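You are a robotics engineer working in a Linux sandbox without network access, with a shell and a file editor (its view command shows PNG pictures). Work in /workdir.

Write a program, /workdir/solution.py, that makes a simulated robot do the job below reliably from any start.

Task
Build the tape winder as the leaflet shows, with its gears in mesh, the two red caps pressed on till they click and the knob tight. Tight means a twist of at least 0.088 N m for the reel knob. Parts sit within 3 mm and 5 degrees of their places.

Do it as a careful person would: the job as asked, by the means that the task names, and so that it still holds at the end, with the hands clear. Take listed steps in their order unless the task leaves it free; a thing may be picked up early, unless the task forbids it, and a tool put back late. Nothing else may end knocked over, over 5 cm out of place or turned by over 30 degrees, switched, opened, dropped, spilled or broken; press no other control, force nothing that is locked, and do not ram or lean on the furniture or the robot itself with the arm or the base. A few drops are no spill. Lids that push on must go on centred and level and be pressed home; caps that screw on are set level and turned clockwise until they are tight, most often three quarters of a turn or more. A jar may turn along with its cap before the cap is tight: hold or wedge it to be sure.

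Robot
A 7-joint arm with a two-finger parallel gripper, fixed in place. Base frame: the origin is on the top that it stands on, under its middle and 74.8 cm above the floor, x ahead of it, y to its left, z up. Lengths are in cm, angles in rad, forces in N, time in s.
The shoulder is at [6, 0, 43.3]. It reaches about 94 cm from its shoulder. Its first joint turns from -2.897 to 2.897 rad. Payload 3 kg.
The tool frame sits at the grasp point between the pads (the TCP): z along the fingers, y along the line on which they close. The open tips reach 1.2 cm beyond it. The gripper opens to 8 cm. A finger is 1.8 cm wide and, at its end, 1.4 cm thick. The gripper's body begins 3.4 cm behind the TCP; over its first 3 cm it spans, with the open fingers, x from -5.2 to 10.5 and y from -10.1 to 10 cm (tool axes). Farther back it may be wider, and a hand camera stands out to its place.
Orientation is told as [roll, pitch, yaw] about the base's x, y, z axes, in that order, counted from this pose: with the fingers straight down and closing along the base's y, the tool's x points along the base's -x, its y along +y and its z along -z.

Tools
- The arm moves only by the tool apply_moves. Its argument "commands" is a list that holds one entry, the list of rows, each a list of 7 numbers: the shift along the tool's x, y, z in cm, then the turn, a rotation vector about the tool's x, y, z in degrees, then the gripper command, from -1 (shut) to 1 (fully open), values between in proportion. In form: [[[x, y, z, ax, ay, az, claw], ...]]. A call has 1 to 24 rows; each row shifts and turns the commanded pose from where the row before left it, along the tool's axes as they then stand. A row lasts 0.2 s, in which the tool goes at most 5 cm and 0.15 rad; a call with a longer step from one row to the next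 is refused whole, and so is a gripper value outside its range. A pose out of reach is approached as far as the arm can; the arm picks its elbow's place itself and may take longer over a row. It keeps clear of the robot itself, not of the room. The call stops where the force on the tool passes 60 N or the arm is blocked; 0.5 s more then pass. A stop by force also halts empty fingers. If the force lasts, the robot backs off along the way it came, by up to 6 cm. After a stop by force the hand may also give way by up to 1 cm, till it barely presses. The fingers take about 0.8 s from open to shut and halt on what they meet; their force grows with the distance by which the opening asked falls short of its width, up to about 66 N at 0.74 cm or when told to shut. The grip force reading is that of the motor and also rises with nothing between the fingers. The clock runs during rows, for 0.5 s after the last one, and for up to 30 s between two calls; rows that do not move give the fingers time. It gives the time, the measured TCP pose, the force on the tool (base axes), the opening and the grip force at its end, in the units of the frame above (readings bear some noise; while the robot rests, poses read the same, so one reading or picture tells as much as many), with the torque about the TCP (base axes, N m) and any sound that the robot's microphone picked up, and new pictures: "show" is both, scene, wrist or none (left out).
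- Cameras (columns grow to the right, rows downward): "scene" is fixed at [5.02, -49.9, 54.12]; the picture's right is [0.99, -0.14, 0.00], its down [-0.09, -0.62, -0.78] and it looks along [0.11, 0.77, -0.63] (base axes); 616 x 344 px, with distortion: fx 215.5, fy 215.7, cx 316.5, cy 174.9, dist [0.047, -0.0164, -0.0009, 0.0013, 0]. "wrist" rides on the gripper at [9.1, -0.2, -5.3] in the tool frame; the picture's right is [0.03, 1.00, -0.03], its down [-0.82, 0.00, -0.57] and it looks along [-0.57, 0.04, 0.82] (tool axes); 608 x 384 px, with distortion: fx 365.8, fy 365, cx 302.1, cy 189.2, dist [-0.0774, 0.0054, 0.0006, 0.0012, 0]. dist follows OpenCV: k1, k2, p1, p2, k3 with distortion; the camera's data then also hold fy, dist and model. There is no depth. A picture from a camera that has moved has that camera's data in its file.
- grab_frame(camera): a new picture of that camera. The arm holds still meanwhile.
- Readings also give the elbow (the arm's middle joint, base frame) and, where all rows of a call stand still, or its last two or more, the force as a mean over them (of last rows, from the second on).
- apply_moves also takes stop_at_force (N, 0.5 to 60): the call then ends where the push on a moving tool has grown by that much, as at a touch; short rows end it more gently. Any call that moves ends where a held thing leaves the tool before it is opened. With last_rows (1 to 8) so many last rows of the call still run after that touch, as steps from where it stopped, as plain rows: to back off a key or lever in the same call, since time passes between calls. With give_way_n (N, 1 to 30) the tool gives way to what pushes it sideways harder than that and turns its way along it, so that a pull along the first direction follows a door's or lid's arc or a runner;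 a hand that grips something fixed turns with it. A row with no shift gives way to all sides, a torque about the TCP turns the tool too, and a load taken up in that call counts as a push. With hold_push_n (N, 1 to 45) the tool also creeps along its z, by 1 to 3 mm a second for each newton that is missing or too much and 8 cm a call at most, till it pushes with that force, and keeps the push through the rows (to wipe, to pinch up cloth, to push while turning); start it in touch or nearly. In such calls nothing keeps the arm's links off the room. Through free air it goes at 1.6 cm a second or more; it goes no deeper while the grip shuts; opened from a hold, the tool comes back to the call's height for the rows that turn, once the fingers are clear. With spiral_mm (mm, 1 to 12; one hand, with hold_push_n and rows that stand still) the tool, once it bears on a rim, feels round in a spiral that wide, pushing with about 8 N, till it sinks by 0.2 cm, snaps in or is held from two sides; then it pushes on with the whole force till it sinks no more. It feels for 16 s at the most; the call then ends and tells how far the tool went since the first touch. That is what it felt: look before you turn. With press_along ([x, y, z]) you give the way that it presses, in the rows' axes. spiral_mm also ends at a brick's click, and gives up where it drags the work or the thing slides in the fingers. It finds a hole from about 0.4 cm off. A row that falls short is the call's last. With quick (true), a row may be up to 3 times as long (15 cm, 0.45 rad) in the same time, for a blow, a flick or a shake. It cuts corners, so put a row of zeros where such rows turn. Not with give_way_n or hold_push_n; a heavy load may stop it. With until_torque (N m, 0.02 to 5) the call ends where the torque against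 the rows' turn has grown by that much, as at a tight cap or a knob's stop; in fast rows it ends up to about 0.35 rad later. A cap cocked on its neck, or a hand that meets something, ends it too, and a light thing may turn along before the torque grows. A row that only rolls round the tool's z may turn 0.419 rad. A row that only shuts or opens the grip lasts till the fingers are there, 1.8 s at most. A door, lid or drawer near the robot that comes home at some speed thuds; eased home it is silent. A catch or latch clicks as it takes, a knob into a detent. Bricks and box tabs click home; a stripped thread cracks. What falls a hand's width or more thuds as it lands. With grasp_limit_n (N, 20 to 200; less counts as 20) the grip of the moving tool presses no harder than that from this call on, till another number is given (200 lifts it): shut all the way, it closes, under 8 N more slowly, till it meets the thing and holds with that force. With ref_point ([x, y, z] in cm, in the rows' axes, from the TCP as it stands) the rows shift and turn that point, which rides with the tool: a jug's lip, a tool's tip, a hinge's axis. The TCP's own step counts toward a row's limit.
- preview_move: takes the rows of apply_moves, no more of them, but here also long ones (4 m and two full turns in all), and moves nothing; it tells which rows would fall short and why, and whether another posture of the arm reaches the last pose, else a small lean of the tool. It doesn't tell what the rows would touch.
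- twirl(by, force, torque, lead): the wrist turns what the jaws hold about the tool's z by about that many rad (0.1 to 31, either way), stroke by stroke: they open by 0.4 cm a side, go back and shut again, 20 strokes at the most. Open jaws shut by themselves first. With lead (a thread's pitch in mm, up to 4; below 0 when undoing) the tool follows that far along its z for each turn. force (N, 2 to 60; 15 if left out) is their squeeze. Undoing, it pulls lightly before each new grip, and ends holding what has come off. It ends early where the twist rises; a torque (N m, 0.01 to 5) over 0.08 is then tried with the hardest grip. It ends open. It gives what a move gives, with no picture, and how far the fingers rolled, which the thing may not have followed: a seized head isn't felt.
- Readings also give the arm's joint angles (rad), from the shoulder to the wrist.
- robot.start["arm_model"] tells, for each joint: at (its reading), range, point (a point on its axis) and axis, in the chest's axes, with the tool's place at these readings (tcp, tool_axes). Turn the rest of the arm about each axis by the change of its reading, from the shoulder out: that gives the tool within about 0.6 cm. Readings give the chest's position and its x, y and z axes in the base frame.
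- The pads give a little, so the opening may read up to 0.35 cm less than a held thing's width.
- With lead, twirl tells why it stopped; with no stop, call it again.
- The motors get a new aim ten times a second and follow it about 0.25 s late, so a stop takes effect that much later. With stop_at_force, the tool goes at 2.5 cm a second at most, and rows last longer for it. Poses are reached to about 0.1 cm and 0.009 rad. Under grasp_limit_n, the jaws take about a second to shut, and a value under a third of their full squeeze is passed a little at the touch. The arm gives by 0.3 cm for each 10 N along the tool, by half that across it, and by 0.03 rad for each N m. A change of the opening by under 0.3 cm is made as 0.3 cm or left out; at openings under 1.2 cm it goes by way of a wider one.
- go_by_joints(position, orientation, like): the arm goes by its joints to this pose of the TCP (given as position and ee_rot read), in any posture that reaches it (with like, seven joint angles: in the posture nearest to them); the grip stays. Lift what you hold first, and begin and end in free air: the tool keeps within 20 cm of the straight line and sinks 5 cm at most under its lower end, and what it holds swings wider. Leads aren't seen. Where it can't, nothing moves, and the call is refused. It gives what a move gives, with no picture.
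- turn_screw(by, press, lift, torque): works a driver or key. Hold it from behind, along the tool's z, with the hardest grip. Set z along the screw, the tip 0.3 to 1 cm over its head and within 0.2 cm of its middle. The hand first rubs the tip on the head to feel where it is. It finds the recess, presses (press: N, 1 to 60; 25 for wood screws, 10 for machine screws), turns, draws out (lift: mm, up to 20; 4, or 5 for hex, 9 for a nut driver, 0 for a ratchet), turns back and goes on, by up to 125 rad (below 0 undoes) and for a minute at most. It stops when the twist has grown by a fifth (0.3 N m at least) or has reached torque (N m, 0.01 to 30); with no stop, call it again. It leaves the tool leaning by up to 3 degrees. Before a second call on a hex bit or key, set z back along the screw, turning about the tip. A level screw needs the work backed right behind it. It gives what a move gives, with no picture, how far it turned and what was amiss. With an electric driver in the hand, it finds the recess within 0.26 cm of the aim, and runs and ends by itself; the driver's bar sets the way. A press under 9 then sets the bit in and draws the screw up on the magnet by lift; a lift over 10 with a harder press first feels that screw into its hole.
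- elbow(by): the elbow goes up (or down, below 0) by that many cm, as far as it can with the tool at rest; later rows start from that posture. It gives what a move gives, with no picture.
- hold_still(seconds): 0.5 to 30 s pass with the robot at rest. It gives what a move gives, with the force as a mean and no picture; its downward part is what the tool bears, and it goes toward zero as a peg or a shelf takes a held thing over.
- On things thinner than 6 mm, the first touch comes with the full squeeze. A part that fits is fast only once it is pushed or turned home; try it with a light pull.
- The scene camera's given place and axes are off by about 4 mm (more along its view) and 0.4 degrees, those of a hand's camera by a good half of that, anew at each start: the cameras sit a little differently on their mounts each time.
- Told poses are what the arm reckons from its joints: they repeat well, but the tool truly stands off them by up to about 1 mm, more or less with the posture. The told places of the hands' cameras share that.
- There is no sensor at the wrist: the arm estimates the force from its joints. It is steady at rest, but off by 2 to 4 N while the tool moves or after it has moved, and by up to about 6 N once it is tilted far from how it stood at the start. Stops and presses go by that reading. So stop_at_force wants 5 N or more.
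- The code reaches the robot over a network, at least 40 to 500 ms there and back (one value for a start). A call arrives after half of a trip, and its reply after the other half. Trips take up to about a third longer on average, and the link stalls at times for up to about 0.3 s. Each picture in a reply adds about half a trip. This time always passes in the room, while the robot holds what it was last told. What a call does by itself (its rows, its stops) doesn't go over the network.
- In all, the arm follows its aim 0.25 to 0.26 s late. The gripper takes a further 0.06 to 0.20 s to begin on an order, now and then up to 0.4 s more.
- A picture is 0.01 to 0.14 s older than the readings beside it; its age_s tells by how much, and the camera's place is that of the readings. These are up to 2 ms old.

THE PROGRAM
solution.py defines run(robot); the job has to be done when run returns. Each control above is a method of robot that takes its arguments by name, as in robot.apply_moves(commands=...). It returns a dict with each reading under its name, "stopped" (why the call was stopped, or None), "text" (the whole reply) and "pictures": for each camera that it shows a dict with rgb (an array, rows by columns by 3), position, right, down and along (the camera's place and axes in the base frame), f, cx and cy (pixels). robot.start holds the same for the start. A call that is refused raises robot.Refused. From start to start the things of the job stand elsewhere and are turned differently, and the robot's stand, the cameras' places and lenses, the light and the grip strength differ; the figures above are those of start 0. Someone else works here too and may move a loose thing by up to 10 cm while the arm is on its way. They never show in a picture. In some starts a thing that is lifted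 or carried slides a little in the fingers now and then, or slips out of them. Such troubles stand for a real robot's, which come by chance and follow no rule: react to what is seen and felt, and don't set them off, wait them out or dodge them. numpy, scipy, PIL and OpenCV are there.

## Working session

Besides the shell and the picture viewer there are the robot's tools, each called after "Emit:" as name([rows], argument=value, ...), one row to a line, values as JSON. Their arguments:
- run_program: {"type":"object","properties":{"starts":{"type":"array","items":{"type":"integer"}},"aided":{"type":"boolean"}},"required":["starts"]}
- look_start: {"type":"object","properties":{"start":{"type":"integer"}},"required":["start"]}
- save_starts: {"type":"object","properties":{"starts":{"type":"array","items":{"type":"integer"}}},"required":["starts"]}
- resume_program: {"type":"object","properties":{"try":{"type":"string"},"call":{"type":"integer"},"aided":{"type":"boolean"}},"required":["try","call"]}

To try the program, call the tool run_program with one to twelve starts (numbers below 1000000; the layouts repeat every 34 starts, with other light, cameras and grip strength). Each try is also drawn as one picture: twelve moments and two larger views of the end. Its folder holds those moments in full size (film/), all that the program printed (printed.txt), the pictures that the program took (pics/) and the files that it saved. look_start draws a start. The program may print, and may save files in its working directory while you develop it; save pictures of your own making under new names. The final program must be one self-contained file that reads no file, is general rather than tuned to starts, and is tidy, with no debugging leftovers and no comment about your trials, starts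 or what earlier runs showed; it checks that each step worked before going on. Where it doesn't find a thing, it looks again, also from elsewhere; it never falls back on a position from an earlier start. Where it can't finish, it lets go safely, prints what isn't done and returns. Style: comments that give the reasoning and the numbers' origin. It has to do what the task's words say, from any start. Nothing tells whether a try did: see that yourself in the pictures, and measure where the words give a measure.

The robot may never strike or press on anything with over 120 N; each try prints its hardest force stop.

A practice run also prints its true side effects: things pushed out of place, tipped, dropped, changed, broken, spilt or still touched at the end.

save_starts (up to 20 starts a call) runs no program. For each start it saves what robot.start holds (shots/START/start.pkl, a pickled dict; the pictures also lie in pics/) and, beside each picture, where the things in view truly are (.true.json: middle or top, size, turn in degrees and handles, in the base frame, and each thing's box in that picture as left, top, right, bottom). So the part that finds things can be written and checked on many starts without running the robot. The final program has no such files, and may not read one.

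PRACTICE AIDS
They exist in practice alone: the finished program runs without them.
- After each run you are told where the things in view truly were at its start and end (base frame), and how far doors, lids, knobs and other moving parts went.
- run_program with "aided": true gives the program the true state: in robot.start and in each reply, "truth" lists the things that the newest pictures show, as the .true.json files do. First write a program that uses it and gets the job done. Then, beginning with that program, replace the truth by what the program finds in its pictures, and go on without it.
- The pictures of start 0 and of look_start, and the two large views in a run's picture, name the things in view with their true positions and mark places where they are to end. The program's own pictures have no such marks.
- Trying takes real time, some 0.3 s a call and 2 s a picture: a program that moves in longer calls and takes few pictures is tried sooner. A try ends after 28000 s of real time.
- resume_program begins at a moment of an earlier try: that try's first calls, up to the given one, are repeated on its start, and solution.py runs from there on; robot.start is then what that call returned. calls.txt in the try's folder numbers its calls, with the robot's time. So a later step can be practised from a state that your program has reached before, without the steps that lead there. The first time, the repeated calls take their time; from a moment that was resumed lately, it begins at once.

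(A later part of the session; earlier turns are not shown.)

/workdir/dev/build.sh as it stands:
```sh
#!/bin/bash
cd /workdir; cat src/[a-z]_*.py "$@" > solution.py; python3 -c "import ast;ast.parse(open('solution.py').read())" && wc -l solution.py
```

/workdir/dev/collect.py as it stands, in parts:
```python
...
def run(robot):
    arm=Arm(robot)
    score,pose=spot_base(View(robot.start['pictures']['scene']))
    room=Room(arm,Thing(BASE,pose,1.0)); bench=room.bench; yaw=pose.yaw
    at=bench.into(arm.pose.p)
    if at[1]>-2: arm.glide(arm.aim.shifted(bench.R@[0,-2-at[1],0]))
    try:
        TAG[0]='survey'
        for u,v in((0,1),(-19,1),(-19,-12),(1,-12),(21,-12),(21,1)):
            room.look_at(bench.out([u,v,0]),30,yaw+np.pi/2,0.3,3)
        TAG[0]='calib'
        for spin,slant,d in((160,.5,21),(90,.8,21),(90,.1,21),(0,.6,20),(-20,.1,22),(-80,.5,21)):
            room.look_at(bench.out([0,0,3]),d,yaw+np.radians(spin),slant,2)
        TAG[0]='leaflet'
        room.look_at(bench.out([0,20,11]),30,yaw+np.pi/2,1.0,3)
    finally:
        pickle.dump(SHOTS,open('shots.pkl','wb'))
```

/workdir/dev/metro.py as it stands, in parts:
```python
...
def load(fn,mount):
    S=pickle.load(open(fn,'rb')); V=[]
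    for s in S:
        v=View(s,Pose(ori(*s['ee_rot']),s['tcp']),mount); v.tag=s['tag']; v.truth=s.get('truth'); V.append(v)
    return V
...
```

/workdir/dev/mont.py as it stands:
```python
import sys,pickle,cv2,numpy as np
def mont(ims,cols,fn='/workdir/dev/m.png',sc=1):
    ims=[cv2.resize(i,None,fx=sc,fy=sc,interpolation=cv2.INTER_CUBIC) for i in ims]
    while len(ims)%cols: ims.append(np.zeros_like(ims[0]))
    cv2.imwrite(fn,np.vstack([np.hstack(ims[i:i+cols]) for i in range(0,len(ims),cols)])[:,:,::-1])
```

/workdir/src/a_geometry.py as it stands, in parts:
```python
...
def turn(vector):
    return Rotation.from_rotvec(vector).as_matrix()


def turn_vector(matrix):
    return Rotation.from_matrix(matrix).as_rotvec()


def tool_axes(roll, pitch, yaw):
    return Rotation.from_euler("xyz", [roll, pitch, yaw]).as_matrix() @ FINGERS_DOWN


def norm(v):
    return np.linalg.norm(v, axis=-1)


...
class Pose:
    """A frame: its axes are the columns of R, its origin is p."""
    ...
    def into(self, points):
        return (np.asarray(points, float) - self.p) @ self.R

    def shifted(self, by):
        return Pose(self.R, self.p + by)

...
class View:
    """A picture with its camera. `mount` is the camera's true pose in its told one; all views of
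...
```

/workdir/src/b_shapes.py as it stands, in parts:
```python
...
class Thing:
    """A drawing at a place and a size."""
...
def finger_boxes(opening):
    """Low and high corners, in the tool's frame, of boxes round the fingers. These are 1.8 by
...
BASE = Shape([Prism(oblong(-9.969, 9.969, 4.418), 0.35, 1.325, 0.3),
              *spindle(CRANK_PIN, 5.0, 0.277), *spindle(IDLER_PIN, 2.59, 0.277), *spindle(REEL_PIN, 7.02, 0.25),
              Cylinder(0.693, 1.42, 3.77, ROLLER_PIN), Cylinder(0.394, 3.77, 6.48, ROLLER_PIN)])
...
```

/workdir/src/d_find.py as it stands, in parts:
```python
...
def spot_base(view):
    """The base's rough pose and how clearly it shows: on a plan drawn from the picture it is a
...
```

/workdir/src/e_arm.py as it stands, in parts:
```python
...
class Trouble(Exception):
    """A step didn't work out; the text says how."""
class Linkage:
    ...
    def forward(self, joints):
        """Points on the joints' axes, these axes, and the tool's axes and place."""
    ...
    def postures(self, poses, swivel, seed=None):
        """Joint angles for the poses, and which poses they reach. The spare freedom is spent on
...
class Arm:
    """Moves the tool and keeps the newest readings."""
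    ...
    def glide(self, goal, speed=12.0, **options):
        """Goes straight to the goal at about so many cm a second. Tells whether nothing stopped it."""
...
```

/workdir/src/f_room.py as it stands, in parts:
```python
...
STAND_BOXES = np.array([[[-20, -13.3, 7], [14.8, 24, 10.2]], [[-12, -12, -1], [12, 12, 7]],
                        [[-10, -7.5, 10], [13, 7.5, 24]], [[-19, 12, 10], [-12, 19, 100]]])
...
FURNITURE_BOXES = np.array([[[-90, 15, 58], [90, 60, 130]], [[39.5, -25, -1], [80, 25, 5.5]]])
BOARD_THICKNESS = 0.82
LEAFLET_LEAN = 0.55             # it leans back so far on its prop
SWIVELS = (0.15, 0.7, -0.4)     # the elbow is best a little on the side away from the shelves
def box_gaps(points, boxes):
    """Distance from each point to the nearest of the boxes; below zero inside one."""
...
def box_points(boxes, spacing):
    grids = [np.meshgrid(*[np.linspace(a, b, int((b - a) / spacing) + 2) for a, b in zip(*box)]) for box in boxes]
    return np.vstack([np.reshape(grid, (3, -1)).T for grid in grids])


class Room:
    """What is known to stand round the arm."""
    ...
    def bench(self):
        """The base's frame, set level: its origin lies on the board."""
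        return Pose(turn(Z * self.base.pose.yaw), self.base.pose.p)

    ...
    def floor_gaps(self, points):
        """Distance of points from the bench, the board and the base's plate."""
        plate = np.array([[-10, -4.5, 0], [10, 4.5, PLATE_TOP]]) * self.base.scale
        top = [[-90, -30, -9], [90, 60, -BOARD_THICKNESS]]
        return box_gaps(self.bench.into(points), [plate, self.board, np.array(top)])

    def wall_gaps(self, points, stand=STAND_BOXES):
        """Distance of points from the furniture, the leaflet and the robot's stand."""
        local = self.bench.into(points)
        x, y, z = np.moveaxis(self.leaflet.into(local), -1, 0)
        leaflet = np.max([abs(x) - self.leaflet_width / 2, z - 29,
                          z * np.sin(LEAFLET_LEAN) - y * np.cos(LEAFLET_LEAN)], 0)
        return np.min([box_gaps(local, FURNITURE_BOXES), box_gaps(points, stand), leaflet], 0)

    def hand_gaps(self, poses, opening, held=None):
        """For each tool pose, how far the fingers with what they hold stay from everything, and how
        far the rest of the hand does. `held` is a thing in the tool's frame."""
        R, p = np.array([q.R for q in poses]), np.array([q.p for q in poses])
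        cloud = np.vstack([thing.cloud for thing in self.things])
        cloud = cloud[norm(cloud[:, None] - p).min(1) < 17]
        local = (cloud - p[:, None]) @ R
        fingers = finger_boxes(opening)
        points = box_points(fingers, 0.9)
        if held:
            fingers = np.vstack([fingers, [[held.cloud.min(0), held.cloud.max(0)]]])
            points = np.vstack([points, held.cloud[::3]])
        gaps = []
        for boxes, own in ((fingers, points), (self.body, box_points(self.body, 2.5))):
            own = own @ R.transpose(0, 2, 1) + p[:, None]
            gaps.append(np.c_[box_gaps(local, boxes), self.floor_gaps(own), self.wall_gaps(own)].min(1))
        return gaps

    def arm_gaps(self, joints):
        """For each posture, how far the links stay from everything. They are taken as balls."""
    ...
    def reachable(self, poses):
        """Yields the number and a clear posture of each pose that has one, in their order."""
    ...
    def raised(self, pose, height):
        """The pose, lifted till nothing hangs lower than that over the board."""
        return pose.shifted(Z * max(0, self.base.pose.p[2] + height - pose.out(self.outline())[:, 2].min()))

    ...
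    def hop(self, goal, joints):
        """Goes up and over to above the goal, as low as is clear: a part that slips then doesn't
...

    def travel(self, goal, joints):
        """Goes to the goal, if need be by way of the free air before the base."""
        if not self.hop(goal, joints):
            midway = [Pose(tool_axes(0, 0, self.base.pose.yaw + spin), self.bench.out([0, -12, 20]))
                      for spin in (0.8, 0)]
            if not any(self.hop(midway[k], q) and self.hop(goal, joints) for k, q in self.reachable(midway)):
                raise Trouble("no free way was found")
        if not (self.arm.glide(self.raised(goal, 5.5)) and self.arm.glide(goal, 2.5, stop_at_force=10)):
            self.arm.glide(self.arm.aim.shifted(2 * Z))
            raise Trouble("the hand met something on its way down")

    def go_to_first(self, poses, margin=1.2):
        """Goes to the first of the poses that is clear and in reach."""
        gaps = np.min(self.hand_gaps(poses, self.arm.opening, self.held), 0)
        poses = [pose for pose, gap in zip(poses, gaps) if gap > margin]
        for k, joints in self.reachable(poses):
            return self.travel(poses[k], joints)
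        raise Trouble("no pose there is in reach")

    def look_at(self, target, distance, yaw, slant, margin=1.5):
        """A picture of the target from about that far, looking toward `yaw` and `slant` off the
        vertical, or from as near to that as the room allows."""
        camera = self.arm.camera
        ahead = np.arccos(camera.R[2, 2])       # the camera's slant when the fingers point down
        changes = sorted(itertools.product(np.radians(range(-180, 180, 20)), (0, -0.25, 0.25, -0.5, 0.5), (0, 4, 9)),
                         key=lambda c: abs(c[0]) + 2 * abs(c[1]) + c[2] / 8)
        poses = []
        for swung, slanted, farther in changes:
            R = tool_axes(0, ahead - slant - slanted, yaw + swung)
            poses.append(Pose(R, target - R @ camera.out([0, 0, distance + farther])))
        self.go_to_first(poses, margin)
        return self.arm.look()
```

View /workdir/dev/m.png

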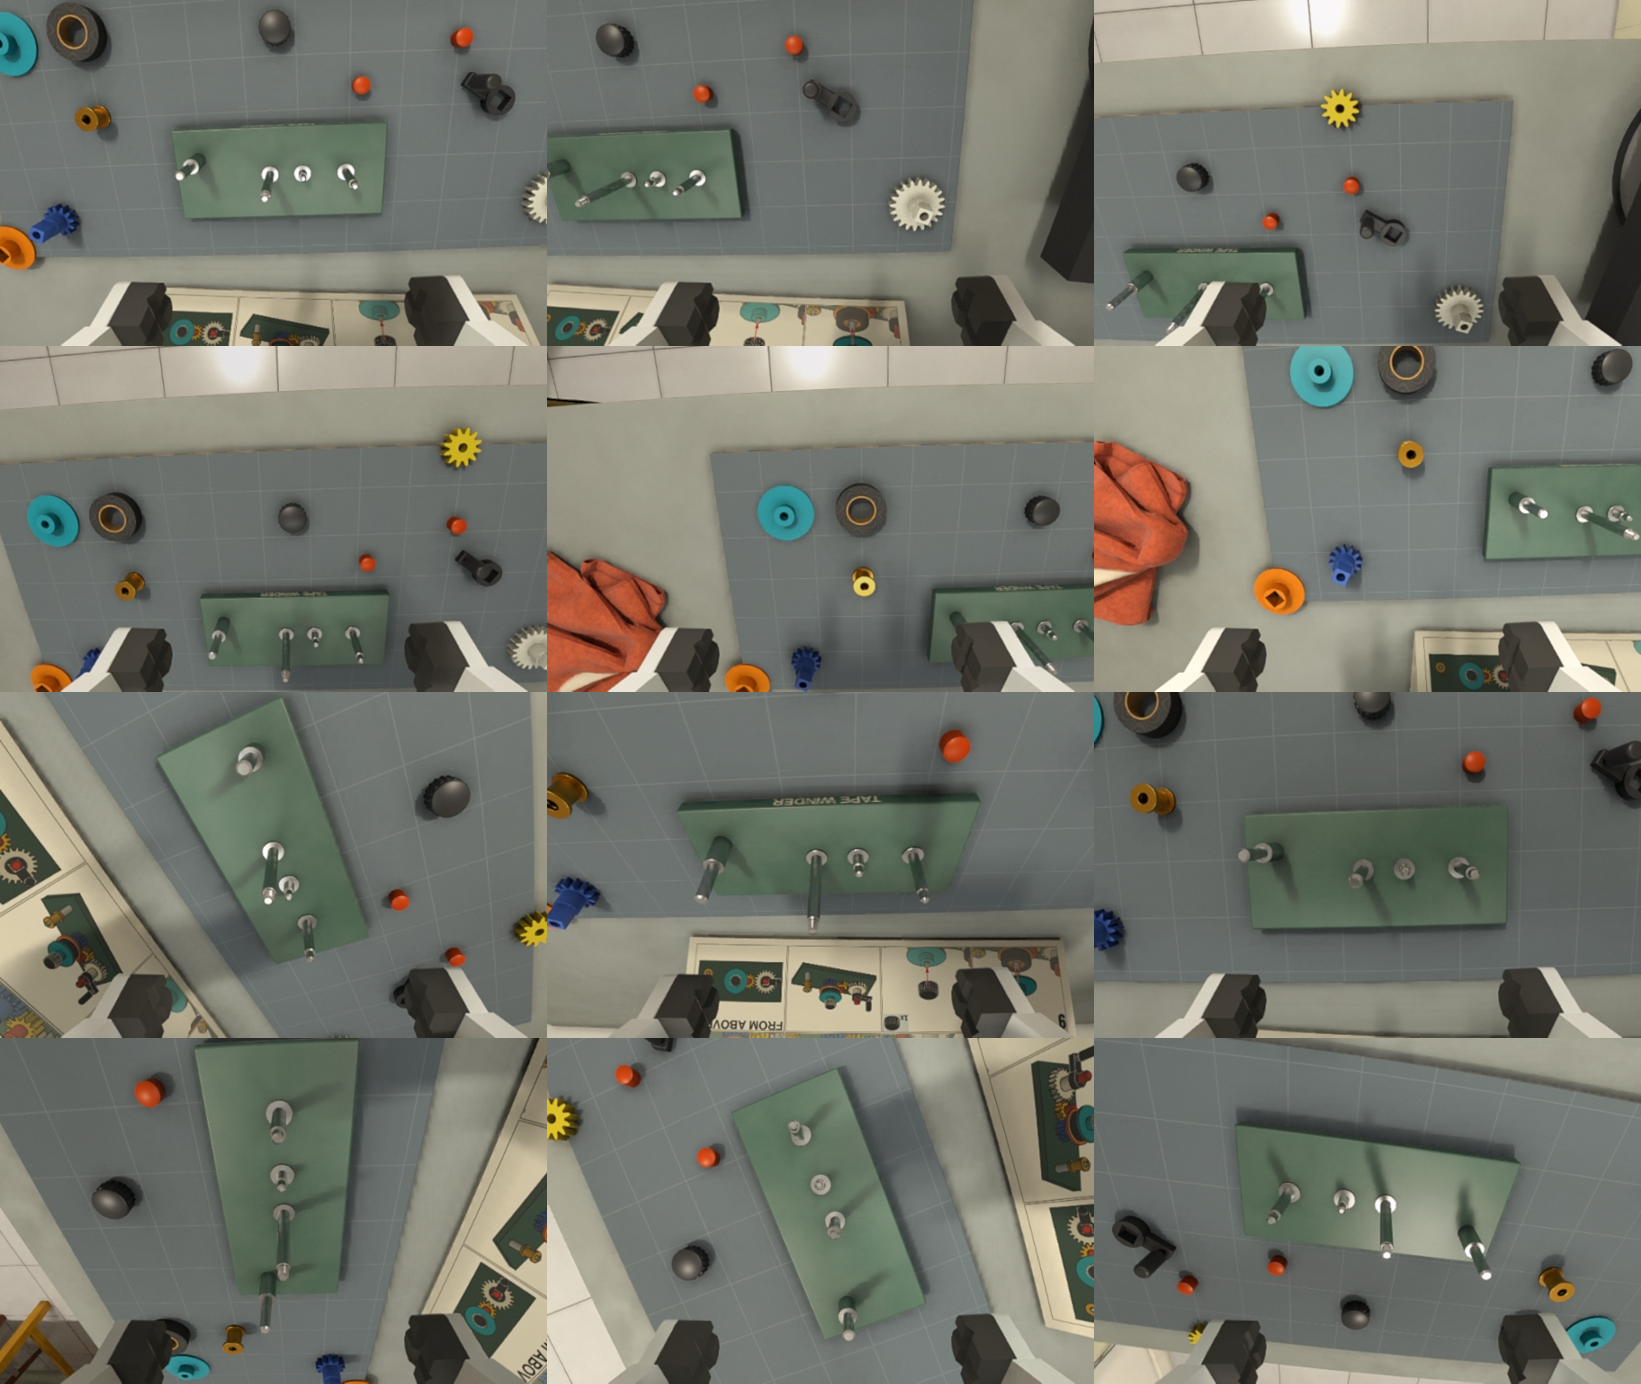

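```bash
cd /workdir && cat > dev/probe.py <<'E'

import pickle, time
def run(robot):
    arm=Arm(robot)
    score,pose=spot_base(View(robot.start['pictures']['scene']))
    room=Room(arm,Thing(BASE,pose,1.0)); bench=room.bench; yaw=pose.yaw
    at=bench.into(arm.pose.p)
    if at[1]>-2: arm.glide(arm.aim.shifted(bench.R@[0,-2-at[1],0]))
    room.go_to_first([Pose(tool_axes(0,0,0),[33,-5,16])])
    rng=np.random.default_rng(0); P=[]
    for i in range(900):
        r=rng.uniform(13,30); a=rng.uniform(-1.2,1.2); z=rng.uniform(1,5) if i%3 else rng.uniform(5,28)
        out=np.array([np.cos(a),np.sin(a),0]); y=a+rng.uniform(-1.8,1.8)
        R=turn(np.cross(Z,out)*rng.uniform(0,0.7))@tool_axes(0,0,y)
        P.append(Pose(R,[6,0,z]+r*out))
    q,ok=arm.linkage.postures(P,0.0); D=[]
    t=time.time()
    for k in np.flatnonzero(ok)[:260]:
        a,b=arm.aim,P[k]
        o=robot.preview_move(commands=[[np.r_[a.into(b.p), np.degrees(turn_vector(a.R.T @ b.R)), 1].tolist()]])
        D.append((b.R,b.p,q[k],o['text']))
    print(time.time()-t); 
    pickle.dump(D,open('probe.pkl','wb'))
E
dev/build.sh dev/probe.py
```

```text
836 solution.py
```

Emit:
run_program(starts=[18], aided=true)

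```text
start 18: the program crashed; ended at 0 s after 0 calls; force stops 0; side effects: none; picture: runs/009_start18/film.png
truly, at the start (base frame, cm): large gear middle [26.6, -6.0, 2.6], turned -32.0 degrees; idler gear middle [18.4, -26.6, 1.4], turned 83.0 degrees; reel gear middle [42.2, -38.6, 2.9], turned -106.0 degrees; crank middle [18.9, -8.6, 2.7], turned -179.0 degrees; lower flange middle [67.2, -35.3, 1.7], turned 79.0 degrees; label tape coil middle [57.3, -51.6, 1.5], turned -25.0 degrees; upper flange middle [49.3, -42.0, 1.5], turned 136.0 degrees; guide roller middle [48.7, -34.8, 2.0], turned -132.0 degrees; spindle cap middle [23.0, -15.1, 1.5], turned -176.0 degrees; spindle cap middle [33.7, -25.5, 1.5], turned -118.0 degrees; reel knob middle [25.1, -29.7, 1.6], turned 65.0 degrees; work board middle [38.5, -23.8, 0.4], turned -33.0 degrees; winder base middle [41.2, -19.8, 4.8], turned -33.0 degrees
truly, at the end (base frame, cm): large gear middle [26.6, -6.0, 2.6], turned -32.0 degrees; idler gear middle [18.4, -26.6, 1.4], turned 83.0 degrees; reel gear middle [42.2, -38.6, 2.9], turned -106.0 degrees; crank middle [18.9, -8.6, 2.7], turned -179.0 degrees; lower flange middle [67.2, -35.3, 1.7], turned 79.0 degrees; label tape coil middle [57.3, -51.6, 1.5], turned -25.0 degrees; upper flange middle [49.3, -42.0, 1.5], turned 136.0 degrees; guide roller middle [48.7, -34.8, 2.0], turned -132.0 degrees; spindle cap middle [23.0, -15.1, 1.5], turned -176.0 degrees; spindle cap middle [33.7, -25.5, 1.5], turned -118.0 degrees; reel knob middle [25.1, -29.7, 1.6], turned 65.0 degrees; work board middle [38.5, -23.8, 0.4], turned -33.0 degrees; winder base middle [41.2, -19.8, 4.8], turned -33.0 degrees
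Traceback (most recent call last):
  File "solution.py", line 822, in run
    room.go_to_first([Pose(tool_axes(0,0,0),[33,-5,16])])
    ~~~~~~~~~~~~~~~~^^^^^^^^^^^^^^^^^^^^^^^^^^^^^^^^^^^^^
  File "solution.py", line 797, in go_to_first
    raise Trouble("no pose there is in reach")
<run_path>.Trouble: no pose there is in reach
```

```bash
cd /workdir && sed -i 's/Pose(tool_axes(0,0,0),\[33,-5,16\])/Pose(tool_axes(0,0,yaw),bench.out([-8,-3,16]))/' dev/probe.py && dev/build.sh dev/probe.py
```

```text
836 solution.py
```

Emit:
run_program(starts=[18], aided=true)

```text
start 18: the program ran to its end; ended at 50 s after 261 calls; force stops 0; side effects: none; picture: runs/010_start18/film.png
truly, at the start (base frame, cm): large gear middle [26.6, -6.0, 2.6], turned -32.0 degrees; idler gear middle [18.4, -26.6, 1.4], turned 83.0 degrees; reel gear middle [42.2, -38.6, 2.9], turned -106.0 degrees; crank middle [18.9, -8.6, 2.7], turned -179.0 degrees; lower flange middle [67.2, -35.3, 1.7], turned 79.0 degrees; label tape coil middle [57.3, -51.6, 1.5], turned -25.0 degrees; upper flange middle [49.3, -42.0, 1.5], turned 136.0 degrees; guide roller middle [48.7, -34.8, 2.0], turned -132.0 degrees; spindle cap middle [23.0, -15.1, 1.5], turned -176.0 degrees; spindle cap middle [33.7, -25.5, 1.5], turned -118.0 degrees; reel knob middle [25.1, -29.7, 1.6], turned 65.0 degrees; work board middle [38.5, -23.8, 0.4], turned -33.0 degrees; winder base middle [41.2, -19.8, 4.8], turned -33.0 degrees
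truly, at the end (base frame, cm): large gear middle [26.6, -6.0, 2.6], turned -32.0 degrees; idler gear middle [18.4, -26.6, 1.4], turned 83.0 degrees; reel gear middle [42.2, -38.6, 2.9], turned -106.0 degrees; crank middle [18.9, -8.6, 2.7], turned -179.0 degrees; lower flange middle [67.2, -35.3, 1.7], turned 79.0 degrees; label tape coil middle [57.3, -51.6, 1.5], turned -25.0 degrees; upper flange middle [49.3, -42.0, 1.5], turned 136.0 degrees; guide roller middle [48.7, -34.8, 2.0], turned -132.0 degrees; spindle cap middle [23.0, -15.1, 1.5], turned -176.0 degrees; spindle cap middle [33.7, -25.5, 1.5], turned -118.0 degrees; reel knob middle [25.1, -29.7, 1.6], turned 65.0 degrees; winder base middle [41.2, -19.8, 4.8], turned -33.0 degrees; work board middle [38.5, -23.8, 0.4], turned -33.0 degrees; leaflet middle [60.5, -5.9, 13.3], turned -31.0 degrees
53.53383922576904
```

```bash
cd /workdir/dev && cat > lib.py <<'E'
import glob,pickle,time,sys
for _f in sorted(glob.glob('/workdir/src/[a-z]_*.py')): exec(compile(open(_f).read(),_f,'exec'))
from mont import mont
np.set_printoptions(precision=2,suppress=True,linewidth=170)
class Fake:
    class Refused(Exception): pass
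    def __init__(s,n): s.start=pickle.load(open(f'/workdir/shots/{n if n<36 else n%34}/start.pkl','rb'))
E
cat > t1.py <<'E'
from lib import *
import re,collections
D=pickle.load(open('../runs/010_start18/probe.pkl','rb'))
c=collections.Counter(re.sub(r'[-\d.]+','#',d[3])[:330] for d in D)
for k,n in c.most_common(12): print(n,repr(k))
arm=Arm(Fake(18)); room=Room(arm,Thing(BASE,Pose(turn(Z*-.576),[41.2,-19.8,.8]),1))
own=box_points(np.vstack([room.body,finger_boxes(8)]),2.5)
rows=[]
for R,p,q,t in D:
    pts=own@R.T+p
    ok=0 if 'every row' in t else 1 if re.search('nother posture',t) and not re.search('[Nn]o other',t) else 2
    P,A,_,_=arm.linkage.forward(q[None]); back=-R[:,2]
    balls=np.array([p+15*back,p+21*back,p+26*back,P[0,4]])
    rows.append((ok,box_gaps(pts,STAND_BOXES[:2]).min(),norm(pts[pts[:,2]>9][:,:2]-[6,0]).min(),norm(balls[:,:2]-[6,0]).min(),room.arm_gaps(q[None])[0],p[2],q[3]))
rows=np.array(rows); print(np.bincount(rows[:,0].astype(int)))
for j in (1,2,3):
    print(j,[(b,np.bincount(rows[(rows[:,j]//2*2)==b,0].astype(int),minlength=3).tolist()) for b in np.unique(rows[:,j]//2*2).tolist()])
print(rows[(rows[:,0]>0)&(rows[:,1]>1.5)])
E
python3 t1.py
```

```text
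193 'every row is in reach'
29 "would fall short: row # (row #: the arm would meet the robot's body; short by # cm and # rad; no clear posture reaches the last pose from here; it does with the tool turned by [#, #, #] rad about the base axes)"
28 "would fall short: row # (row #: the arm would meet the robot's body; short by # cm and # rad; no clear posture reaches the last pose from here)"
7 "would fall short: row # (row #: the arm would meet the robot's body; short by # cm and # rad; another posture of the arm reaches the last pose)"
2 'would fall short: row # (row #: joint # at its end (# is at the shoulder); short by # cm and # rad; another posture of the arm reaches the last pose)'
1 'would fall short: row # (row #: joint # at its end (# is at the shoulder); short by # cm and # rad; no clear posture reaches the last pose from here; it does with the tool turned by [#, #, #] rad about the base axes)'
[193   9  58]
1 [(-4.0, [0, 0, 1]), (-2.0, [12, 4, 52]), (0.0, [25, 3, 4]), (2.0, [35, 1, 1]), (4.0, [30, 0, 0]), (6.0, [35, 0, 0]), (8.0, [22, 1, 0]), (10.0, [15, 0, 0]), (12.0, [8, 0, 0]), (14.0, [4, 0, 0]), (16.0, [2, 0, 0]), (18.0, [4, 0, 0]), (22.0, [1, 0, 0])]
2 [(4.0, [0, 0, 6]), (6.0, [2, 1, 18]), (8.0, [11, 3, 11]), (10.0, [14, 0, 5]), (12.0, [20, 1, 9]), (14.0, [33, 0, 7]), (16.0, [38, 3, 2]), (18.0, [34, 0, 0]), (20.0, [33, 0, 0]), (22.0, [8, 1, 0])]
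3 [(12.0, [0, 0, 6]), (14.0, [7, 1, 15]), (16.0, [10, 1, 11]), (18.0, [19, 1, 17]), (20.0, [20, 1, 2]), (22.0, [34, 1, 6]), (24.0, [25, 2, 1]), (26.0, [22, 1, 0]), (28.0, [22, 0, 0]), (30.0, [21, 0, 0]), (32.0, [9, 0, 0]), (34.0, [4, 1, 0])]
[[ 2.    1.64  6.89 15.91 -1.82  4.64  2.99]
 [ 1.    9.96 16.45 25.14 -2.2  20.59  2.92]
 [ 2.    3.98  4.55 16.94  0.85 11.24  3.  ]
 [ 1.    2.59 16.36 24.54 -6.47 14.12  2.91]]
```

```bash
cd /workdir && python3 - <<'E'
p='src/f_room.py'; s=open(p).read()
s=s.replace('''            gaps.append(np.c_[box_gaps(local, boxes), self.floor_gaps(own), self.wall_gaps(own)].min(1))
''','''            trunk = norm(own - [*SHOULDER[:2], 0] - own[..., 2:].clip(25, 46) * Z) - 12     # a post of 12 cm radius
            gaps.append(np.c_[box_gaps(local, boxes), self.floor_gaps(own), self.wall_gaps(own), trunk].min(1))
''')
s=s.replace('''BOARD_THICKNESS = 0.82
''','''SHOULDER = np.array([6, 0, 43.3])
BOARD_THICKNESS = 0.82
''',1)
s=s.replace("def wall_gaps(self, points, stand=STAND_BOXES)","def wall_gaps(self, points)").replace("box_gaps(points, stand)","box_gaps(points, STAND_BOXES)")
i=s.index('    def travel'); j=s.index('    def look_at')
s=s[:i]+'''    def travel(self, goal, joints):
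        """Goes to the goal, if need be by way of the free air before the base. Tells whether there
        is a way."""
        if not self.hop(goal, joints):
            midway = [Pose(tool_axes(0, 0, self.base.pose.yaw + spin), self.bench.out([0, -12, 20]))
                      for spin in (0.8, 0)]
            if not any(self.hop(midway[k], q) and self.hop(goal, joints) for k, q in self.reachable(midway)):
                return False
        if not (self.arm.glide(self.raised(goal, 5.5)) and self.arm.glide(goal, 2.5, stop_at_force=10)):
            self.arm.glide(self.arm.aim.shifted(2 * Z))
            raise Trouble("the hand met something on its way down")
        return True

    def go_to_first(self, poses, margin=1.2):
        """Goes to the first of the poses that is clear and in reach, and gives its number."""
        gaps = np.min(self.hand_gaps(poses, self.arm.opening, self.held), 0)
        clear = np.flatnonzero(gaps > margin)
        for k, joints in itertools.islice(self.reachable([poses[k] for k in clear]), 0, 20, 4):
            if self.travel(poses[clear[k]], joints):
                return clear[k]
        raise Trouble("the hand can't get there")

'''+s[j:]
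open(p,'w').write(s)
E
cd dev; cat > t1.py <<'E'
from lib import *
arm=Arm(Fake(2)); room=Room(arm,Thing(BASE,Pose(turn(Z*np.radians(-37)),[42.9,-19.6,.3]),1))
def tr(g,q): print(g.p,q,room.hand_gaps([g],8)); return True
room.travel=tr
for u,v in((0,1),(-19,1),(-19,-12)):
    t=time.time()
    try: room.look_at(room.bench.out([u,v,0]),30,room.bench.yaw+np.pi/2,0.3,3)
    except AttributeError: print(time.time()-t)
E
python3 t1.py; cd ..; sed -i "s/    print('  swing.*/    return r/; s/(-19,1),(-19,-12),(1,-12),(21,-12),(21,1)/(-17,2),(-17,-12),(2,-12),(21,-12),(21,2)/" dev/collect.py; dev/build.sh dev/collect.py
```

```text
[ 41.06 -18.31  21.43] [-0.58  0.04  0.14  2.68 -0.52  0.53 -0.91] [array([12.05]), array([16.36])]
0.25566792488098145
[29.05 -2.67 21.04] [ 0.43 -0.25 -0.39  3.   -0.65  0.84 -0.31] [array([5.65]), array([3.02])]
0.23266959190368652
[ 18.86 -19.62  21.43] [-1.7  -0.22  0.39  3.   -2.23 -0.15 -1.03] [array([9.22]), array([4.82])]
0.21125483512878418
852 solution.py
```

Emit:
run_program(starts=[2,3,4,5,6,10,12,18,22,23], aided=true)

```text
start 2: the program ran to its end; ended at 49 s after 26 calls; force stops 0; side effects: none; picture: runs/011_start2/film.png
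truly, at the start (base frame, cm): large gear middle [31.2, -5.7, 2.0], turned -136.0 degrees; idler gear middle [20.7, -22.9, 0.8], turned 60.0 degrees; reel gear middle [30.5, -33.3, 2.3], turned -120.0 degrees; crank middle [21.0, -8.8, 2.1], turned 175.0 degrees; lower flange middle [68.4, -28.0, 1.2], turned 116.0 degrees; label tape coil middle [49.2, -38.2, 1.0], turned 110.0 degrees; upper flange middle [62.7, -49.3, 0.7], turned 2.0 degrees; guide roller middle [54.1, -40.9, 1.4], turned -32.0 degrees; spindle cap middle [23.4, -27.4, 0.9], turned 37.0 degrees; spindle cap middle [37.2, -28.0, 0.9], turned -153.0 degrees; reel knob middle [40.5, -34.6, 1.0], turned 64.0 degrees; work board middle [40.0, -23.4, -0.1], turned -37.0 degrees
truly, at the end (base frame, cm): large gear middle [31.2, -5.7, 2.0], turned -136.0 degrees; idler gear middle [20.7, -22.9, 0.8], turned 60.0 degrees; reel gear middle [30.5, -33.3, 2.3], turned -120.0 degrees; crank middle [21.0, -8.8, 2.1], turned 175.0 degrees; lower flange middle [68.4, -28.0, 1.2], turned 116.0 degrees; label tape coil middle [49.2, -38.2, 1.0], turned 110.0 degrees; upper flange middle [62.7, -49.3, 0.7], turned 2.0 degrees; guide roller middle [54.1, -40.9, 1.4], turned -32.0 degrees; spindle cap middle [23.4, -27.4, 0.9], turned 37.0 degrees; spindle cap middle [37.2, -28.0, 0.9], turned -153.0 degrees; reel knob middle [40.5, -34.6, 1.0], turned 64.0 degrees; winder base middle [42.9, -19.6, 4.2], turned -37.0 degrees; work board middle [40.0, -23.4, -0.1], turned -37.0 degrees; leaflet middle [64.7, -0.8, 12.1], turned -36.0 degrees

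start 3: the program crashed; ended at 21 s after 14 calls; force stops 0; side effects: none; picture: runs/011_start3/film.png
truly, at the start (base frame, cm): large gear middle [16.6, -26.4, 2.2], turned -59.0 degrees; idler gear middle [17.3, -57.2, 1.1], turned -155.0 degrees; reel gear middle [36.5, -52.7, 2.5], turned -167.0 degrees; crank middle [5.7, -37.5, 2.3], turned 145.0 degrees; lower flange middle [51.4, -60.2, 1.4], turned 115.0 degrees; label tape coil middle [48.2, -52.5, 1.1], turned -19.0 degrees; upper flange middle [21.2, -65.3, 1.1], turned -148.0 degrees; guide roller middle [40.3, -64.4, 1.7], turned -169.0 degrees; spindle cap middle [8.9, -48.0, 0.4], turned 7.0 degrees; spindle cap middle [22.9, -50.8, 1.2], turned -38.0 degrees; reel knob middle [15.2, -44.0, 1.3], turned 111.0 degrees; work board middle [23.7, -41.8, 0.2], turned -57.0 degrees; winder base middle [27.7, -39.2, 4.3], turned -57.0 degrees
truly, at the end (base frame, cm): large gear middle [16.6, -26.4, 2.2], turned -59.0 degrees; idler gear middle [17.3, -57.2, 1.1], turned -155.0 degrees; reel gear middle [36.5, -52.7, 2.5], turned -167.0 degrees; crank middle [5.7, -37.5, 2.3], turned 145.0 degrees; lower flange middle [51.4, -60.2, 1.4], turned 115.0 degrees; label tape coil middle [48.2, -52.5, 1.1], turned -19.0 degrees; upper flange middle [21.2, -65.3, 1.1], turned -148.0 degrees; guide roller middle [40.3, -64.4, 1.7], turned -169.0 degrees; spindle cap middle [8.9, -48.0, 0.4], turned 7.0 degrees; spindle cap middle [22.9, -50.8, 1.2], turned -38.0 degrees; reel knob middle [15.2, -44.0, 1.3], turned 111.0 degrees; winder base middle [27.7, -39.2, 4.3], turned -57.0 degrees; work board middle [23.7, -41.8, 0.2], turned -57.0 degrees; leaflet middle [52.0, -23.3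, 13.8], turned -69.0 degrees; orange t-shirt middle [56.9, -82.3, 2.0], its own corners (two of the hem, then the upper outer ends) [[54.0, -87.0, 0.1], [57.0, -81.6, 0.0], [63.0, -85.7, -0.1], [47.1, -75.0, 0.0]], the middle of its top edge [58.9, -76.9, 0.0], 22% lying open
Traceback (most recent call last):
  File "solution.py", line 848, in run
    room.look_at(bench.out([0,0,3]),d,yaw+np.radians(spin),slant,2)
    ~~~~~~~~~~~~^^^^^^^^^^^^^^^^^^^^^^^^^^^^^^^^^^^^^^^^^^^^^^^^^^^
  File "solution.py", line 815, in look_at
    self.go_to_first(poses, margin)
    ~~~~~~~~~~~~~~~~^^^^^^^^^^^^^^^
  File "solution.py", line 802, in go_to_first
    raise Trouble("the hand can't get there")
<run_path>.Trouble: the hand can't get there

start 4: the program crashed; ended at 18 s after 12 calls; force stops 0; side effects: none; picture: runs/011_start4/film.png
truly, at the start (base frame, cm): large gear middle [18.5, -31.5, 1.9], turned 8.0 degrees; idler gear middle [40.9, -42.0, 0.8], turned 61.0 degrees; reel gear middle [49.4, -36.2, 2.2], turned 52.0 degrees; crank middle [23.0, -38.2, 2.0], turned -14.0 degrees; lower flange middle [44.8, -51.7, 1.1], turned -35.0 degrees; label tape coil middle [68.9, -43.1, 0.6], turned 91.0 degrees; upper flange middle [28.4, -43.1, 0.9], turned 26.0 degrees; guide roller middle [55.7, -51.6, 1.3], turned -138.0 degrees; spindle cap middle [42.3, -47.0, 0.9], turned 162.0 degrees; spindle cap middle [29.7, -27.4, 0.9], turned 79.0 degrees; reel knob middle [38.3, -36.2, 1.0], turned 117.0 degrees; work board middle [36.3, -31.0, -0.2], turned -40.0 degrees; winder base middle [39.4, -27.3, 4.0], turned -40.0 degrees
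truly, at the end (base frame, cm): large gear middle [18.5, -31.5, 1.9], turned 8.0 degrees; idler gear middle [40.9, -42.0, 0.8], turned 61.0 degrees; reel gear middle [49.4, -36.2, 2.2], turned 52.0 degrees; crank middle [23.0, -38.2, 2.0], turned -14.0 degrees; lower flange middle [44.8, -51.7, 1.1], turned -35.0 degrees; label tape coil middle [68.9, -43.1, 0.6], turned 91.0 degrees; upper flange middle [28.4, -43.1, 0.9], turned 26.0 degrees; guide roller middle [55.7, -51.6, 1.3], turned -138.0 degrees; spindle cap middle [42.3, -47.0, 0.9], turned 162.0 degrees; spindle cap middle [29.7, -27.4, 0.9], turned 79.0 degrees; reel knob middle [38.3, -36.2, 1.0], turned 117.0 degrees; winder base middle [39.4, -27.3, 4.0], turned -40.0 degrees; work board middle [36.3, -31.0, -0.2], turned -40.0 degrees; orange t-shirt middle [80.2, -59.7, 1.6], its own corners (two of the hem, then the upper outer ends) [[78.8, -65.0, -0.3], [80.0, -59.0, -0.4], [87.0, -61.1, -0.5], [68.6, -55.6, -0.4]], the middle of its top edge [80.4, -53.9, -0.4], 22% lying open; leaflet middle [52.4, -4.3, 12.7], turned -49.0 degrees
Traceback (most recent call last):
  File "solution.py", line 848, in run
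    room.look_at(bench.out([0,0,3]),d,yaw+np.radians(spin),slant,2)
    ~~~~~~~~~~~~^^^^^^^^^^^^^^^^^^^^^^^^^^^^^^^^^^^^^^^^^^^^^^^^^^^
  File "solution.py", line 815, in look_at
    self.go_to_first(poses, margin)
    ~~~~~~~~~~~~~~~~^^^^^^^^^^^^^^^
  File "solution.py", line 802, in go_to_first
    raise Trouble("the hand can't get there")
<run_path>.Trouble: the hand can't get there

start 5: the program ran to its end; ended at 38 s after 26 calls; force stops 0; side effects: none; picture: runs/011_start5/film.png
truly, at the start (base frame, cm): large gear middle [27.1, 27.0, 1.7], turned -150.0 degrees; idler gear middle [30.5, 17.7, 0.5], turned 63.0 degrees; reel gear middle [65.7, 29.5, 2.0], turned -152.0 degrees; crank middle [23.7, 20.1, 1.8], turned 126.0 degrees; lower flange middle [69.3, 48.8, 0.6], turned -98.0 degrees; label tape coil middle [77.5, 32.9, 0.6], turned -122.0 degrees; upper flange middle [59.0, 27.5, 0.7], turned 117.0 degrees; guide roller middle [63.5, 53.5, 1.1], turned 145.0 degrees; spindle cap middle [60.8, 34.7, 0.6], turned -42.0 degrees; spindle cap middle [43.5, 22.4, 0.6], turned -71.0 degrees; reel knob middle [50.7, 17.9, 0.7], turned -104.0 degrees; work board middle [44.5, 28.3, -0.4], turned 30.0 degrees; winder base middle [42.1, 32.4, 3.9], turned 30.0 degrees; leaflet middle [32.5, 59.9, 12.0], turned 39.0 degrees
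truly, at the end (base frame, cm): large gear middle [27.1, 27.0, 1.7], turned -150.0 degrees; idler gear middle [30.5, 17.7, 0.5], turned 63.0 degrees; reel gear middle [65.7, 29.5, 2.0], turned -152.0 degrees; crank middle [23.7, 20.1, 1.8], turned 126.0 degrees; lower flange middle [69.3, 48.8, 0.6], turned -98.0 degrees; label tape coil middle [77.5, 32.9, 0.6], turned -122.0 degrees; upper flange middle [59.0, 27.5, 0.7], turned 117.0 degrees; guide roller middle [63.5, 53.5, 1.1], turned 145.0 degrees; spindle cap middle [60.8, 34.7, 0.6], turned -42.0 degrees; spindle cap middle [43.5, 22.4, 0.6], turned -71.0 degrees; reel knob middle [50.7, 17.9, 0.7], turned -104.0 degrees; winder base middle [42.1, 32.4, 3.9], turned 30.0 degrees; work board middle [44.5, 28.3, -0.4], turned 30.0 degrees; leaflet middle [32.5, 59.9, 12.0], turned 39.0 degrees

start 6: the program ran to its end; ended at 44 s after 27 calls; force stops 0; side effects: none; picture: runs/011_start6/film.png
truly, at the start (base frame, cm): large gear middle [37.2, 17.5, 2.4], turned -179.0 degrees; idler gear middle [38.1, 1.4, 1.1], turned 78.0 degrees; reel gear middle [68.8, 11.9, 2.7], turned 21.0 degrees; crank middle [30.6, 7.9, 2.5], turned 179.0 degrees; lower flange middle [84.0, 26.0, 1.3], turned 93.0 degrees; label tape coil middle [51.7, -3.2, 1.3], turned 7.0 degrees; upper flange middle [76.3, -0.2, 1.2], turned 54.0 degrees; guide roller middle [67.7, -4.7, 0.9], turned -149.0 degrees; spindle cap middle [25.8, 18.1, 1.2], turned 130.0 degrees; spindle cap middle [50.9, 2.4, 1.2], turned -100.0 degrees; reel knob middle [48.9, 6.1, 1.3], turned 49.0 degrees; leaflet middle [59.2, 43.5, 12.5], turned -10.0 degrees; winder base middle [53.8, 15.1, 4.7], turned 1.0 degrees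; work board middle [53.9, 10.4, 0.1], turned 1.0 degrees
truly, at the end (base frame, cm): large gear middle [37.2, 17.5, 2.4], turned -179.0 degrees; idler gear middle [38.1, 1.4, 1.1], turned 78.0 degrees; reel gear middle [68.8, 11.9, 2.7], turned 21.0 degrees; crank middle [30.6, 7.9, 2.5], turned 179.0 degrees; lower flange middle [84.0, 26.0, 1.3], turned 93.0 degrees; label tape coil middle [51.7, -3.2, 1.3], turned 7.0 degrees; upper flange middle [76.3, -0.2, 1.2], turned 54.0 degrees; guide roller middle [67.7, -4.7, 0.9], turned -149.0 degrees; spindle cap middle [25.8, 18.1, 1.2], turned 130.0 degrees; spindle cap middle [50.9, 2.4, 1.2], turned -100.0 degrees; reel knob middle [48.9, 6.1, 1.3], turned 49.0 degrees; winder base middle [53.8, 15.1, 4.7], turned 1.0 degrees; work board middle [53.9, 10.4, 0.1], turned 1.0 degrees; leaflet middle [59.2, 43.5, 12.5], turned -10.0 degrees

start 10: the program ran to its end; ended at 37 s after 27 calls; force stops 0; side effects: none; picture: runs/011_start10/film.png
truly, at the start (base frame, cm): large gear middle [33.0, -13.1, 2.4], turned 131.0 degrees; idler gear middle [28.2, -9.6, 1.2], turned 105.0 degrees; reel gear middle [60.9, -50.4, 2.6], turned 166.0 degrees; crank middle [26.8, -18.9, 2.5], turned -38.0 degrees; lower flange middle [55.4, -57.1, 1.6], turned 4.0 degrees; label tape coil middle [57.4, -46.4, 1.4], turned 138.0 degrees; upper flange middle [20.8, -33.4, 1.2], turned -32.0 degrees; guide roller middle [47.2, -57.2, 1.8], turned -88.0 degrees; spindle cap middle [48.7, -39.4, 1.3], turned -131.0 degrees; reel knob middle [32.6, -41.1, 1.4], turned -161.0 degrees; leaflet middle [66.9, -14.5, 12.3], turned -68.0 degrees; winder base middle [41.5, -27.4, 4.4], turned -49.0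 degrees; work board middle [37.9, -30.5, 0.3], turned -49.0 degrees
truly, at the end (base frame, cm): large gear middle [33.0, -13.1, 2.4], turned 131.0 degrees; idler gear middle [28.2, -9.6, 1.2], turned 105.0 degrees; reel gear middle [60.9, -50.4, 2.6], turned 166.0 degrees; crank middle [26.8, -18.9, 2.5], turned -38.0 degrees; lower flange middle [55.4, -57.1, 1.6], turned 4.0 degrees; label tape coil middle [57.4, -46.4, 1.4], turned 138.0 degrees; upper flange middle [20.8, -33.4, 1.2], turned -32.0 degrees; guide roller middle [47.2, -57.2, 1.8], turned -88.0 degrees; spindle cap middle [48.7, -39.4, 1.3], turned -131.0 degrees; reel knob middle [32.6, -41.1, 1.4], turned -161.0 degrees; winder base middle [41.5, -27.4, 4.4], turned -49.0 degrees; work board middle [37.9, -30.5, 0.3], turned -49.0 degrees; leaflet middle [66.9, -14.5, 12.3], turned -68.0 degrees

start 12: the program ran to its end; ended at 46 s after 26 calls; force stops 0; side effects: none; picture: runs/011_start12/film.png
truly, at the start (base frame, cm): large gear middle [31.5, -10.6, 1.8], turned 132.0 degrees; idler gear middle [20.9, -22.8, 0.6], turned -153.0 degrees; reel gear middle [38.1, -52.6, 1.7], turned 125.0 degrees; crank middle [21.4, -6.3, 1.9], turned -91.0 degrees; lower flange middle [58.4, -42.9, 1.0], turned 159.0 degrees; label tape coil middle [55.6, -57.2, 0.5], turned 124.0 degrees; upper flange middle [33.3, -44.5, 0.8], turned -49.0 degrees; guide roller middle [21.0, -17.1, 1.2], turned -100.0 degrees; spindle cap middle [42.7, -47.0, 0.7], turned -110.0 degrees; spindle cap middle [29.5, -26.1, 0.7], turned 23.0 degrees; reel knob middle [34.1, -36.5, 0.8], turned -82.0 degrees; work board middle [37.2, -28.1, -0.3], turned -48.0 degrees; winder base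 middle [40.7, -24.9, 4.0], turned -48.0 degrees; leaflet middle [64.0, -9.0, 12.1], turned -52.0 degrees
truly, at the end (base frame, cm): large gear middle [31.5, -10.6, 1.8], turned 132.0 degrees; idler gear middle [20.9, -22.8, 0.6], turned -153.0 degrees; reel gear middle [38.1, -52.6, 1.7], turned 125.0 degrees; crank middle [21.4, -6.3, 1.9], turned -91.0 degrees; lower flange middle [58.4, -42.9, 1.0], turned 159.0 degrees; label tape coil middle [55.6, -57.2, 0.5], turned 124.0 degrees; upper flange middle [33.3, -44.5, 0.8], turned -49.0 degrees; guide roller middle [21.0, -17.1, 1.2], turned -100.0 degrees; spindle cap middle [42.7, -47.0, 0.7], turned -110.0 degrees; spindle cap middle [29.5, -26.1, 0.7], turned 23.0 degrees; reel knob middle [34.1, -36.5, 0.8], turned -82.0 degrees; winder base middle [40.7, -24.9, 4.0], turned -48.0 degrees; work board middle [37.2, -28.1, -0.3], turned -48.0 degrees; leaflet middle [64.0, -9.0, 12.1], turned -52.0 degrees

start 18: the program ran to its end; ended at 42 s after 26 calls; force stops 0; side effects: none; picture: runs/011_start18/film.png
truly, at the start (base frame, cm): large gear middle [26.6, -6.0, 2.6], turned -32.0 degrees; idler gear middle [18.4, -26.6, 1.4], turned 83.0 degrees; reel gear middle [42.2, -38.6, 2.9], turned -106.0 degrees; crank middle [18.9, -8.6, 2.7], turned -179.0 degrees; lower flange middle [67.2, -35.3, 1.7], turned 79.0 degrees; label tape coil middle [57.3, -51.6, 1.5], turned -25.0 degrees; upper flange middle [49.3, -42.0, 1.5], turned 136.0 degrees; guide roller middle [48.7, -34.8, 2.0], turned -132.0 degrees; spindle cap middle [23.0, -15.1, 1.5], turned -176.0 degrees; spindle cap middle [33.7, -25.5, 1.5], turned -118.0 degrees; reel knob middle [25.1, -29.7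, 1.6], turned 65.0 degrees; work board middle [38.5, -23.8, 0.4], turned -33.0 degrees; winder base middle [41.2, -19.8, 4.8], turned -33.0 degrees
truly, at the end (base frame, cm): large gear middle [26.6, -6.0, 2.6], turned -32.0 degrees; idler gear middle [18.4, -26.6, 1.4], turned 83.0 degrees; reel gear middle [42.2, -38.6, 2.9], turned -106.0 degrees; crank middle [18.9, -8.6, 2.7], turned -179.0 degrees; lower flange middle [67.2, -35.3, 1.7], turned 79.0 degrees; label tape coil middle [57.3, -51.6, 1.5], turned -25.0 degrees; upper flange middle [49.3, -42.0, 1.5], turned 136.0 degrees; guide roller middle [48.7, -34.8, 2.0], turned -132.0 degrees; spindle cap middle [23.0, -15.1, 1.5], turned -176.0 degrees; spindle cap middle [33.7, -25.5, 1.5], turned -118.0 degrees; reel knob middle [25.1, -29.7, 1.6], turned 65.0 degrees; leaflet middle [60.5, -5.9, 13.3], turned -31.0 degrees; winder base middle [41.2, -19.8, 4.8], turned -33.0 degrees; work board middle [38.5, -23.8, 0.4], turned -33.0 degrees

start 22: the program crashed; ended at 24 s after 21 calls; force stops 0; side effects: none; picture: runs/011_start22/film.png
truly, at the start (base frame, cm): large gear middle [29.6, -29.0, 2.0], turned 121.0 degrees; idler gear middle [9.9, -41.4, 0.0], turned 38.0 degrees; reel gear middle [17.2, -35.4, 2.3], turned 43.0 degrees; crank middle [23.8, -23.0, 2.1], turned 8.0 degrees; lower flange middle [35.8, -71.0, 1.2], turned -50.0 degrees; label tape coil middle [17.0, -48.6, 1.1], turned 111.0 degrees; upper flange middle [54.5, -68.1, 1.0], turned 133.0 degrees; guide roller middle [47.1, -53.5, 1.5], turned 12.0 degrees; spindle cap middle [21.0, -32.6, 1.0], turned 26.0 degrees; spindle cap middle [30.1, -52.5, 1.0], turned -148.0 degrees; reel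 knob middle [21.0, -52.7, 1.1], turned -15.0 degrees; leaflet middle [54.5, -24.6, 12.4], turned -73.0 degrees; winder base middle [35.4, -44.3, 4.1], turned -59.0 degrees; work board middle [31.5, -46.6, 0.0], turned -59.0 degrees
truly, at the end (base frame, cm): large gear middle [29.6, -29.0, 2.0], turned 121.0 degrees; idler gear middle [9.9, -41.4, 0.0], turned 38.0 degrees; reel gear middle [17.2, -35.4, 2.3], turned 43.0 degrees; crank middle [23.8, -23.0, 2.1], turned 8.0 degrees; lower flange middle [35.8, -71.0, 1.2], turned -50.0 degrees; label tape coil middle [17.0, -48.6, 1.1], turned 111.0 degrees; upper flange middle [54.5, -68.1, 1.0], turned 133.0 degrees; guide roller middle [47.1, -53.5, 1.5], turned 12.0 degrees; spindle cap middle [21.0, -32.6, 1.0], turned 26.0 degrees; spindle cap middle [30.1, -52.5, 1.0], turned -148.0 degrees; reel knob middle [21.0, -52.7, 1.1], turned -15.0 degrees; winder base middle [35.4, -44.3, 4.1], turned -59.0 degrees; work board middle [31.5, -46.6, 0.0], turned -59.0 degrees; leaflet middle [54.5, -24.6, 12.4], turned -73.0 degrees
Traceback (most recent call last):
  File "solution.py", line 848, in run
    room.look_at(bench.out([0,0,3]),d,yaw+np.radians(spin),slant,2)
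    ~~~~~~~~~~~~^^^^^^^^^^^^^^^^^^^^^^^^^^^^^^^^^^^^^^^^^^^^^^^^^^^
  File "solution.py", line 815, in look_at
    self.go_to_first(poses, margin)
    ~~~~~~~~~~~~~~~~^^^^^^^^^^^^^^^
  File "solution.py", line 802, in go_to_first
    raise Trouble("the hand can't get there")
<run_path>.Trouble: the hand can't get there

start 23: the program ran to its end; ended at 42 s after 27 calls; force stops 0; side effects: none; picture: runs/011_start23/film.png
truly, at the start (base frame, cm): large gear middle [38.1, 19.7, 2.4], turned -171.0 degrees; idler gear middle [28.3, 12.3, 1.2], turned -105.0 degrees; reel gear middle [70.0, 23.2, 2.7], turned -135.0 degrees; crank middle [47.6, -2.2, 2.5], turned -86.0 degrees; lower flange middle [81.1, 5.7, 1.6], turned 21.0 degrees; label tape coil middle [82.2, 34.3, 1.3], turned -71.0 degrees; upper flange middle [88.4, 18.6, 1.1], turned -152.0 degrees; guide roller middle [38.9, 9.5, 1.8], turned 141.0 degrees; spindle cap middle [40.5, -0.4, 1.3], turned 147.0 degrees; spindle cap middle [62.5, 4.8, 1.3], turned 153.0 degrees; reel knob middle [46.1, 9.6, 1.4], turned -122.0 degrees; winder base middle [54.6, 19.4, 4.7], turned 9.0 degrees; leaflet middle [41.2, 38.6, 12.3], turned 8.0 degrees; work board middle [55.4, 14.5, 0.3], turned 9.0 degrees
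truly, at the end (base frame, cm): large gear middle [38.1, 19.7, 2.4], turned -171.0 degrees; idler gear middle [28.3, 12.3, 1.2], turned -105.0 degrees; reel gear middle [70.0, 23.2, 2.7], turned -135.0 degrees; crank middle [47.6, -2.2, 2.5], turned -86.0 degrees; lower flange middle [81.1, 5.7, 1.6], turned 21.0 degrees; label tape coil middle [82.2, 34.3, 1.3], turned -71.0 degrees; upper flange middle [88.4, 18.6, 1.1], turned -152.0 degrees; guide roller middle [38.9, 9.5, 1.8], turned 141.0 degrees; spindle cap middle [40.5, -0.4, 1.3], turned 147.0 degrees; spindle cap middle [62.5, 4.8, 1.3], turned 153.0 degrees; reel knob middle [46.1, 9.6, 1.4], turned -122.0 degrees; winder base middle [54.6, 19.4, 4.7], turned 9.0 degrees; leaflet middle [41.2, 38.6, 12.3], turned 8.0 degrees; work board middle [55.4, 14.5, 0.3], turned 9.0 degrees
```

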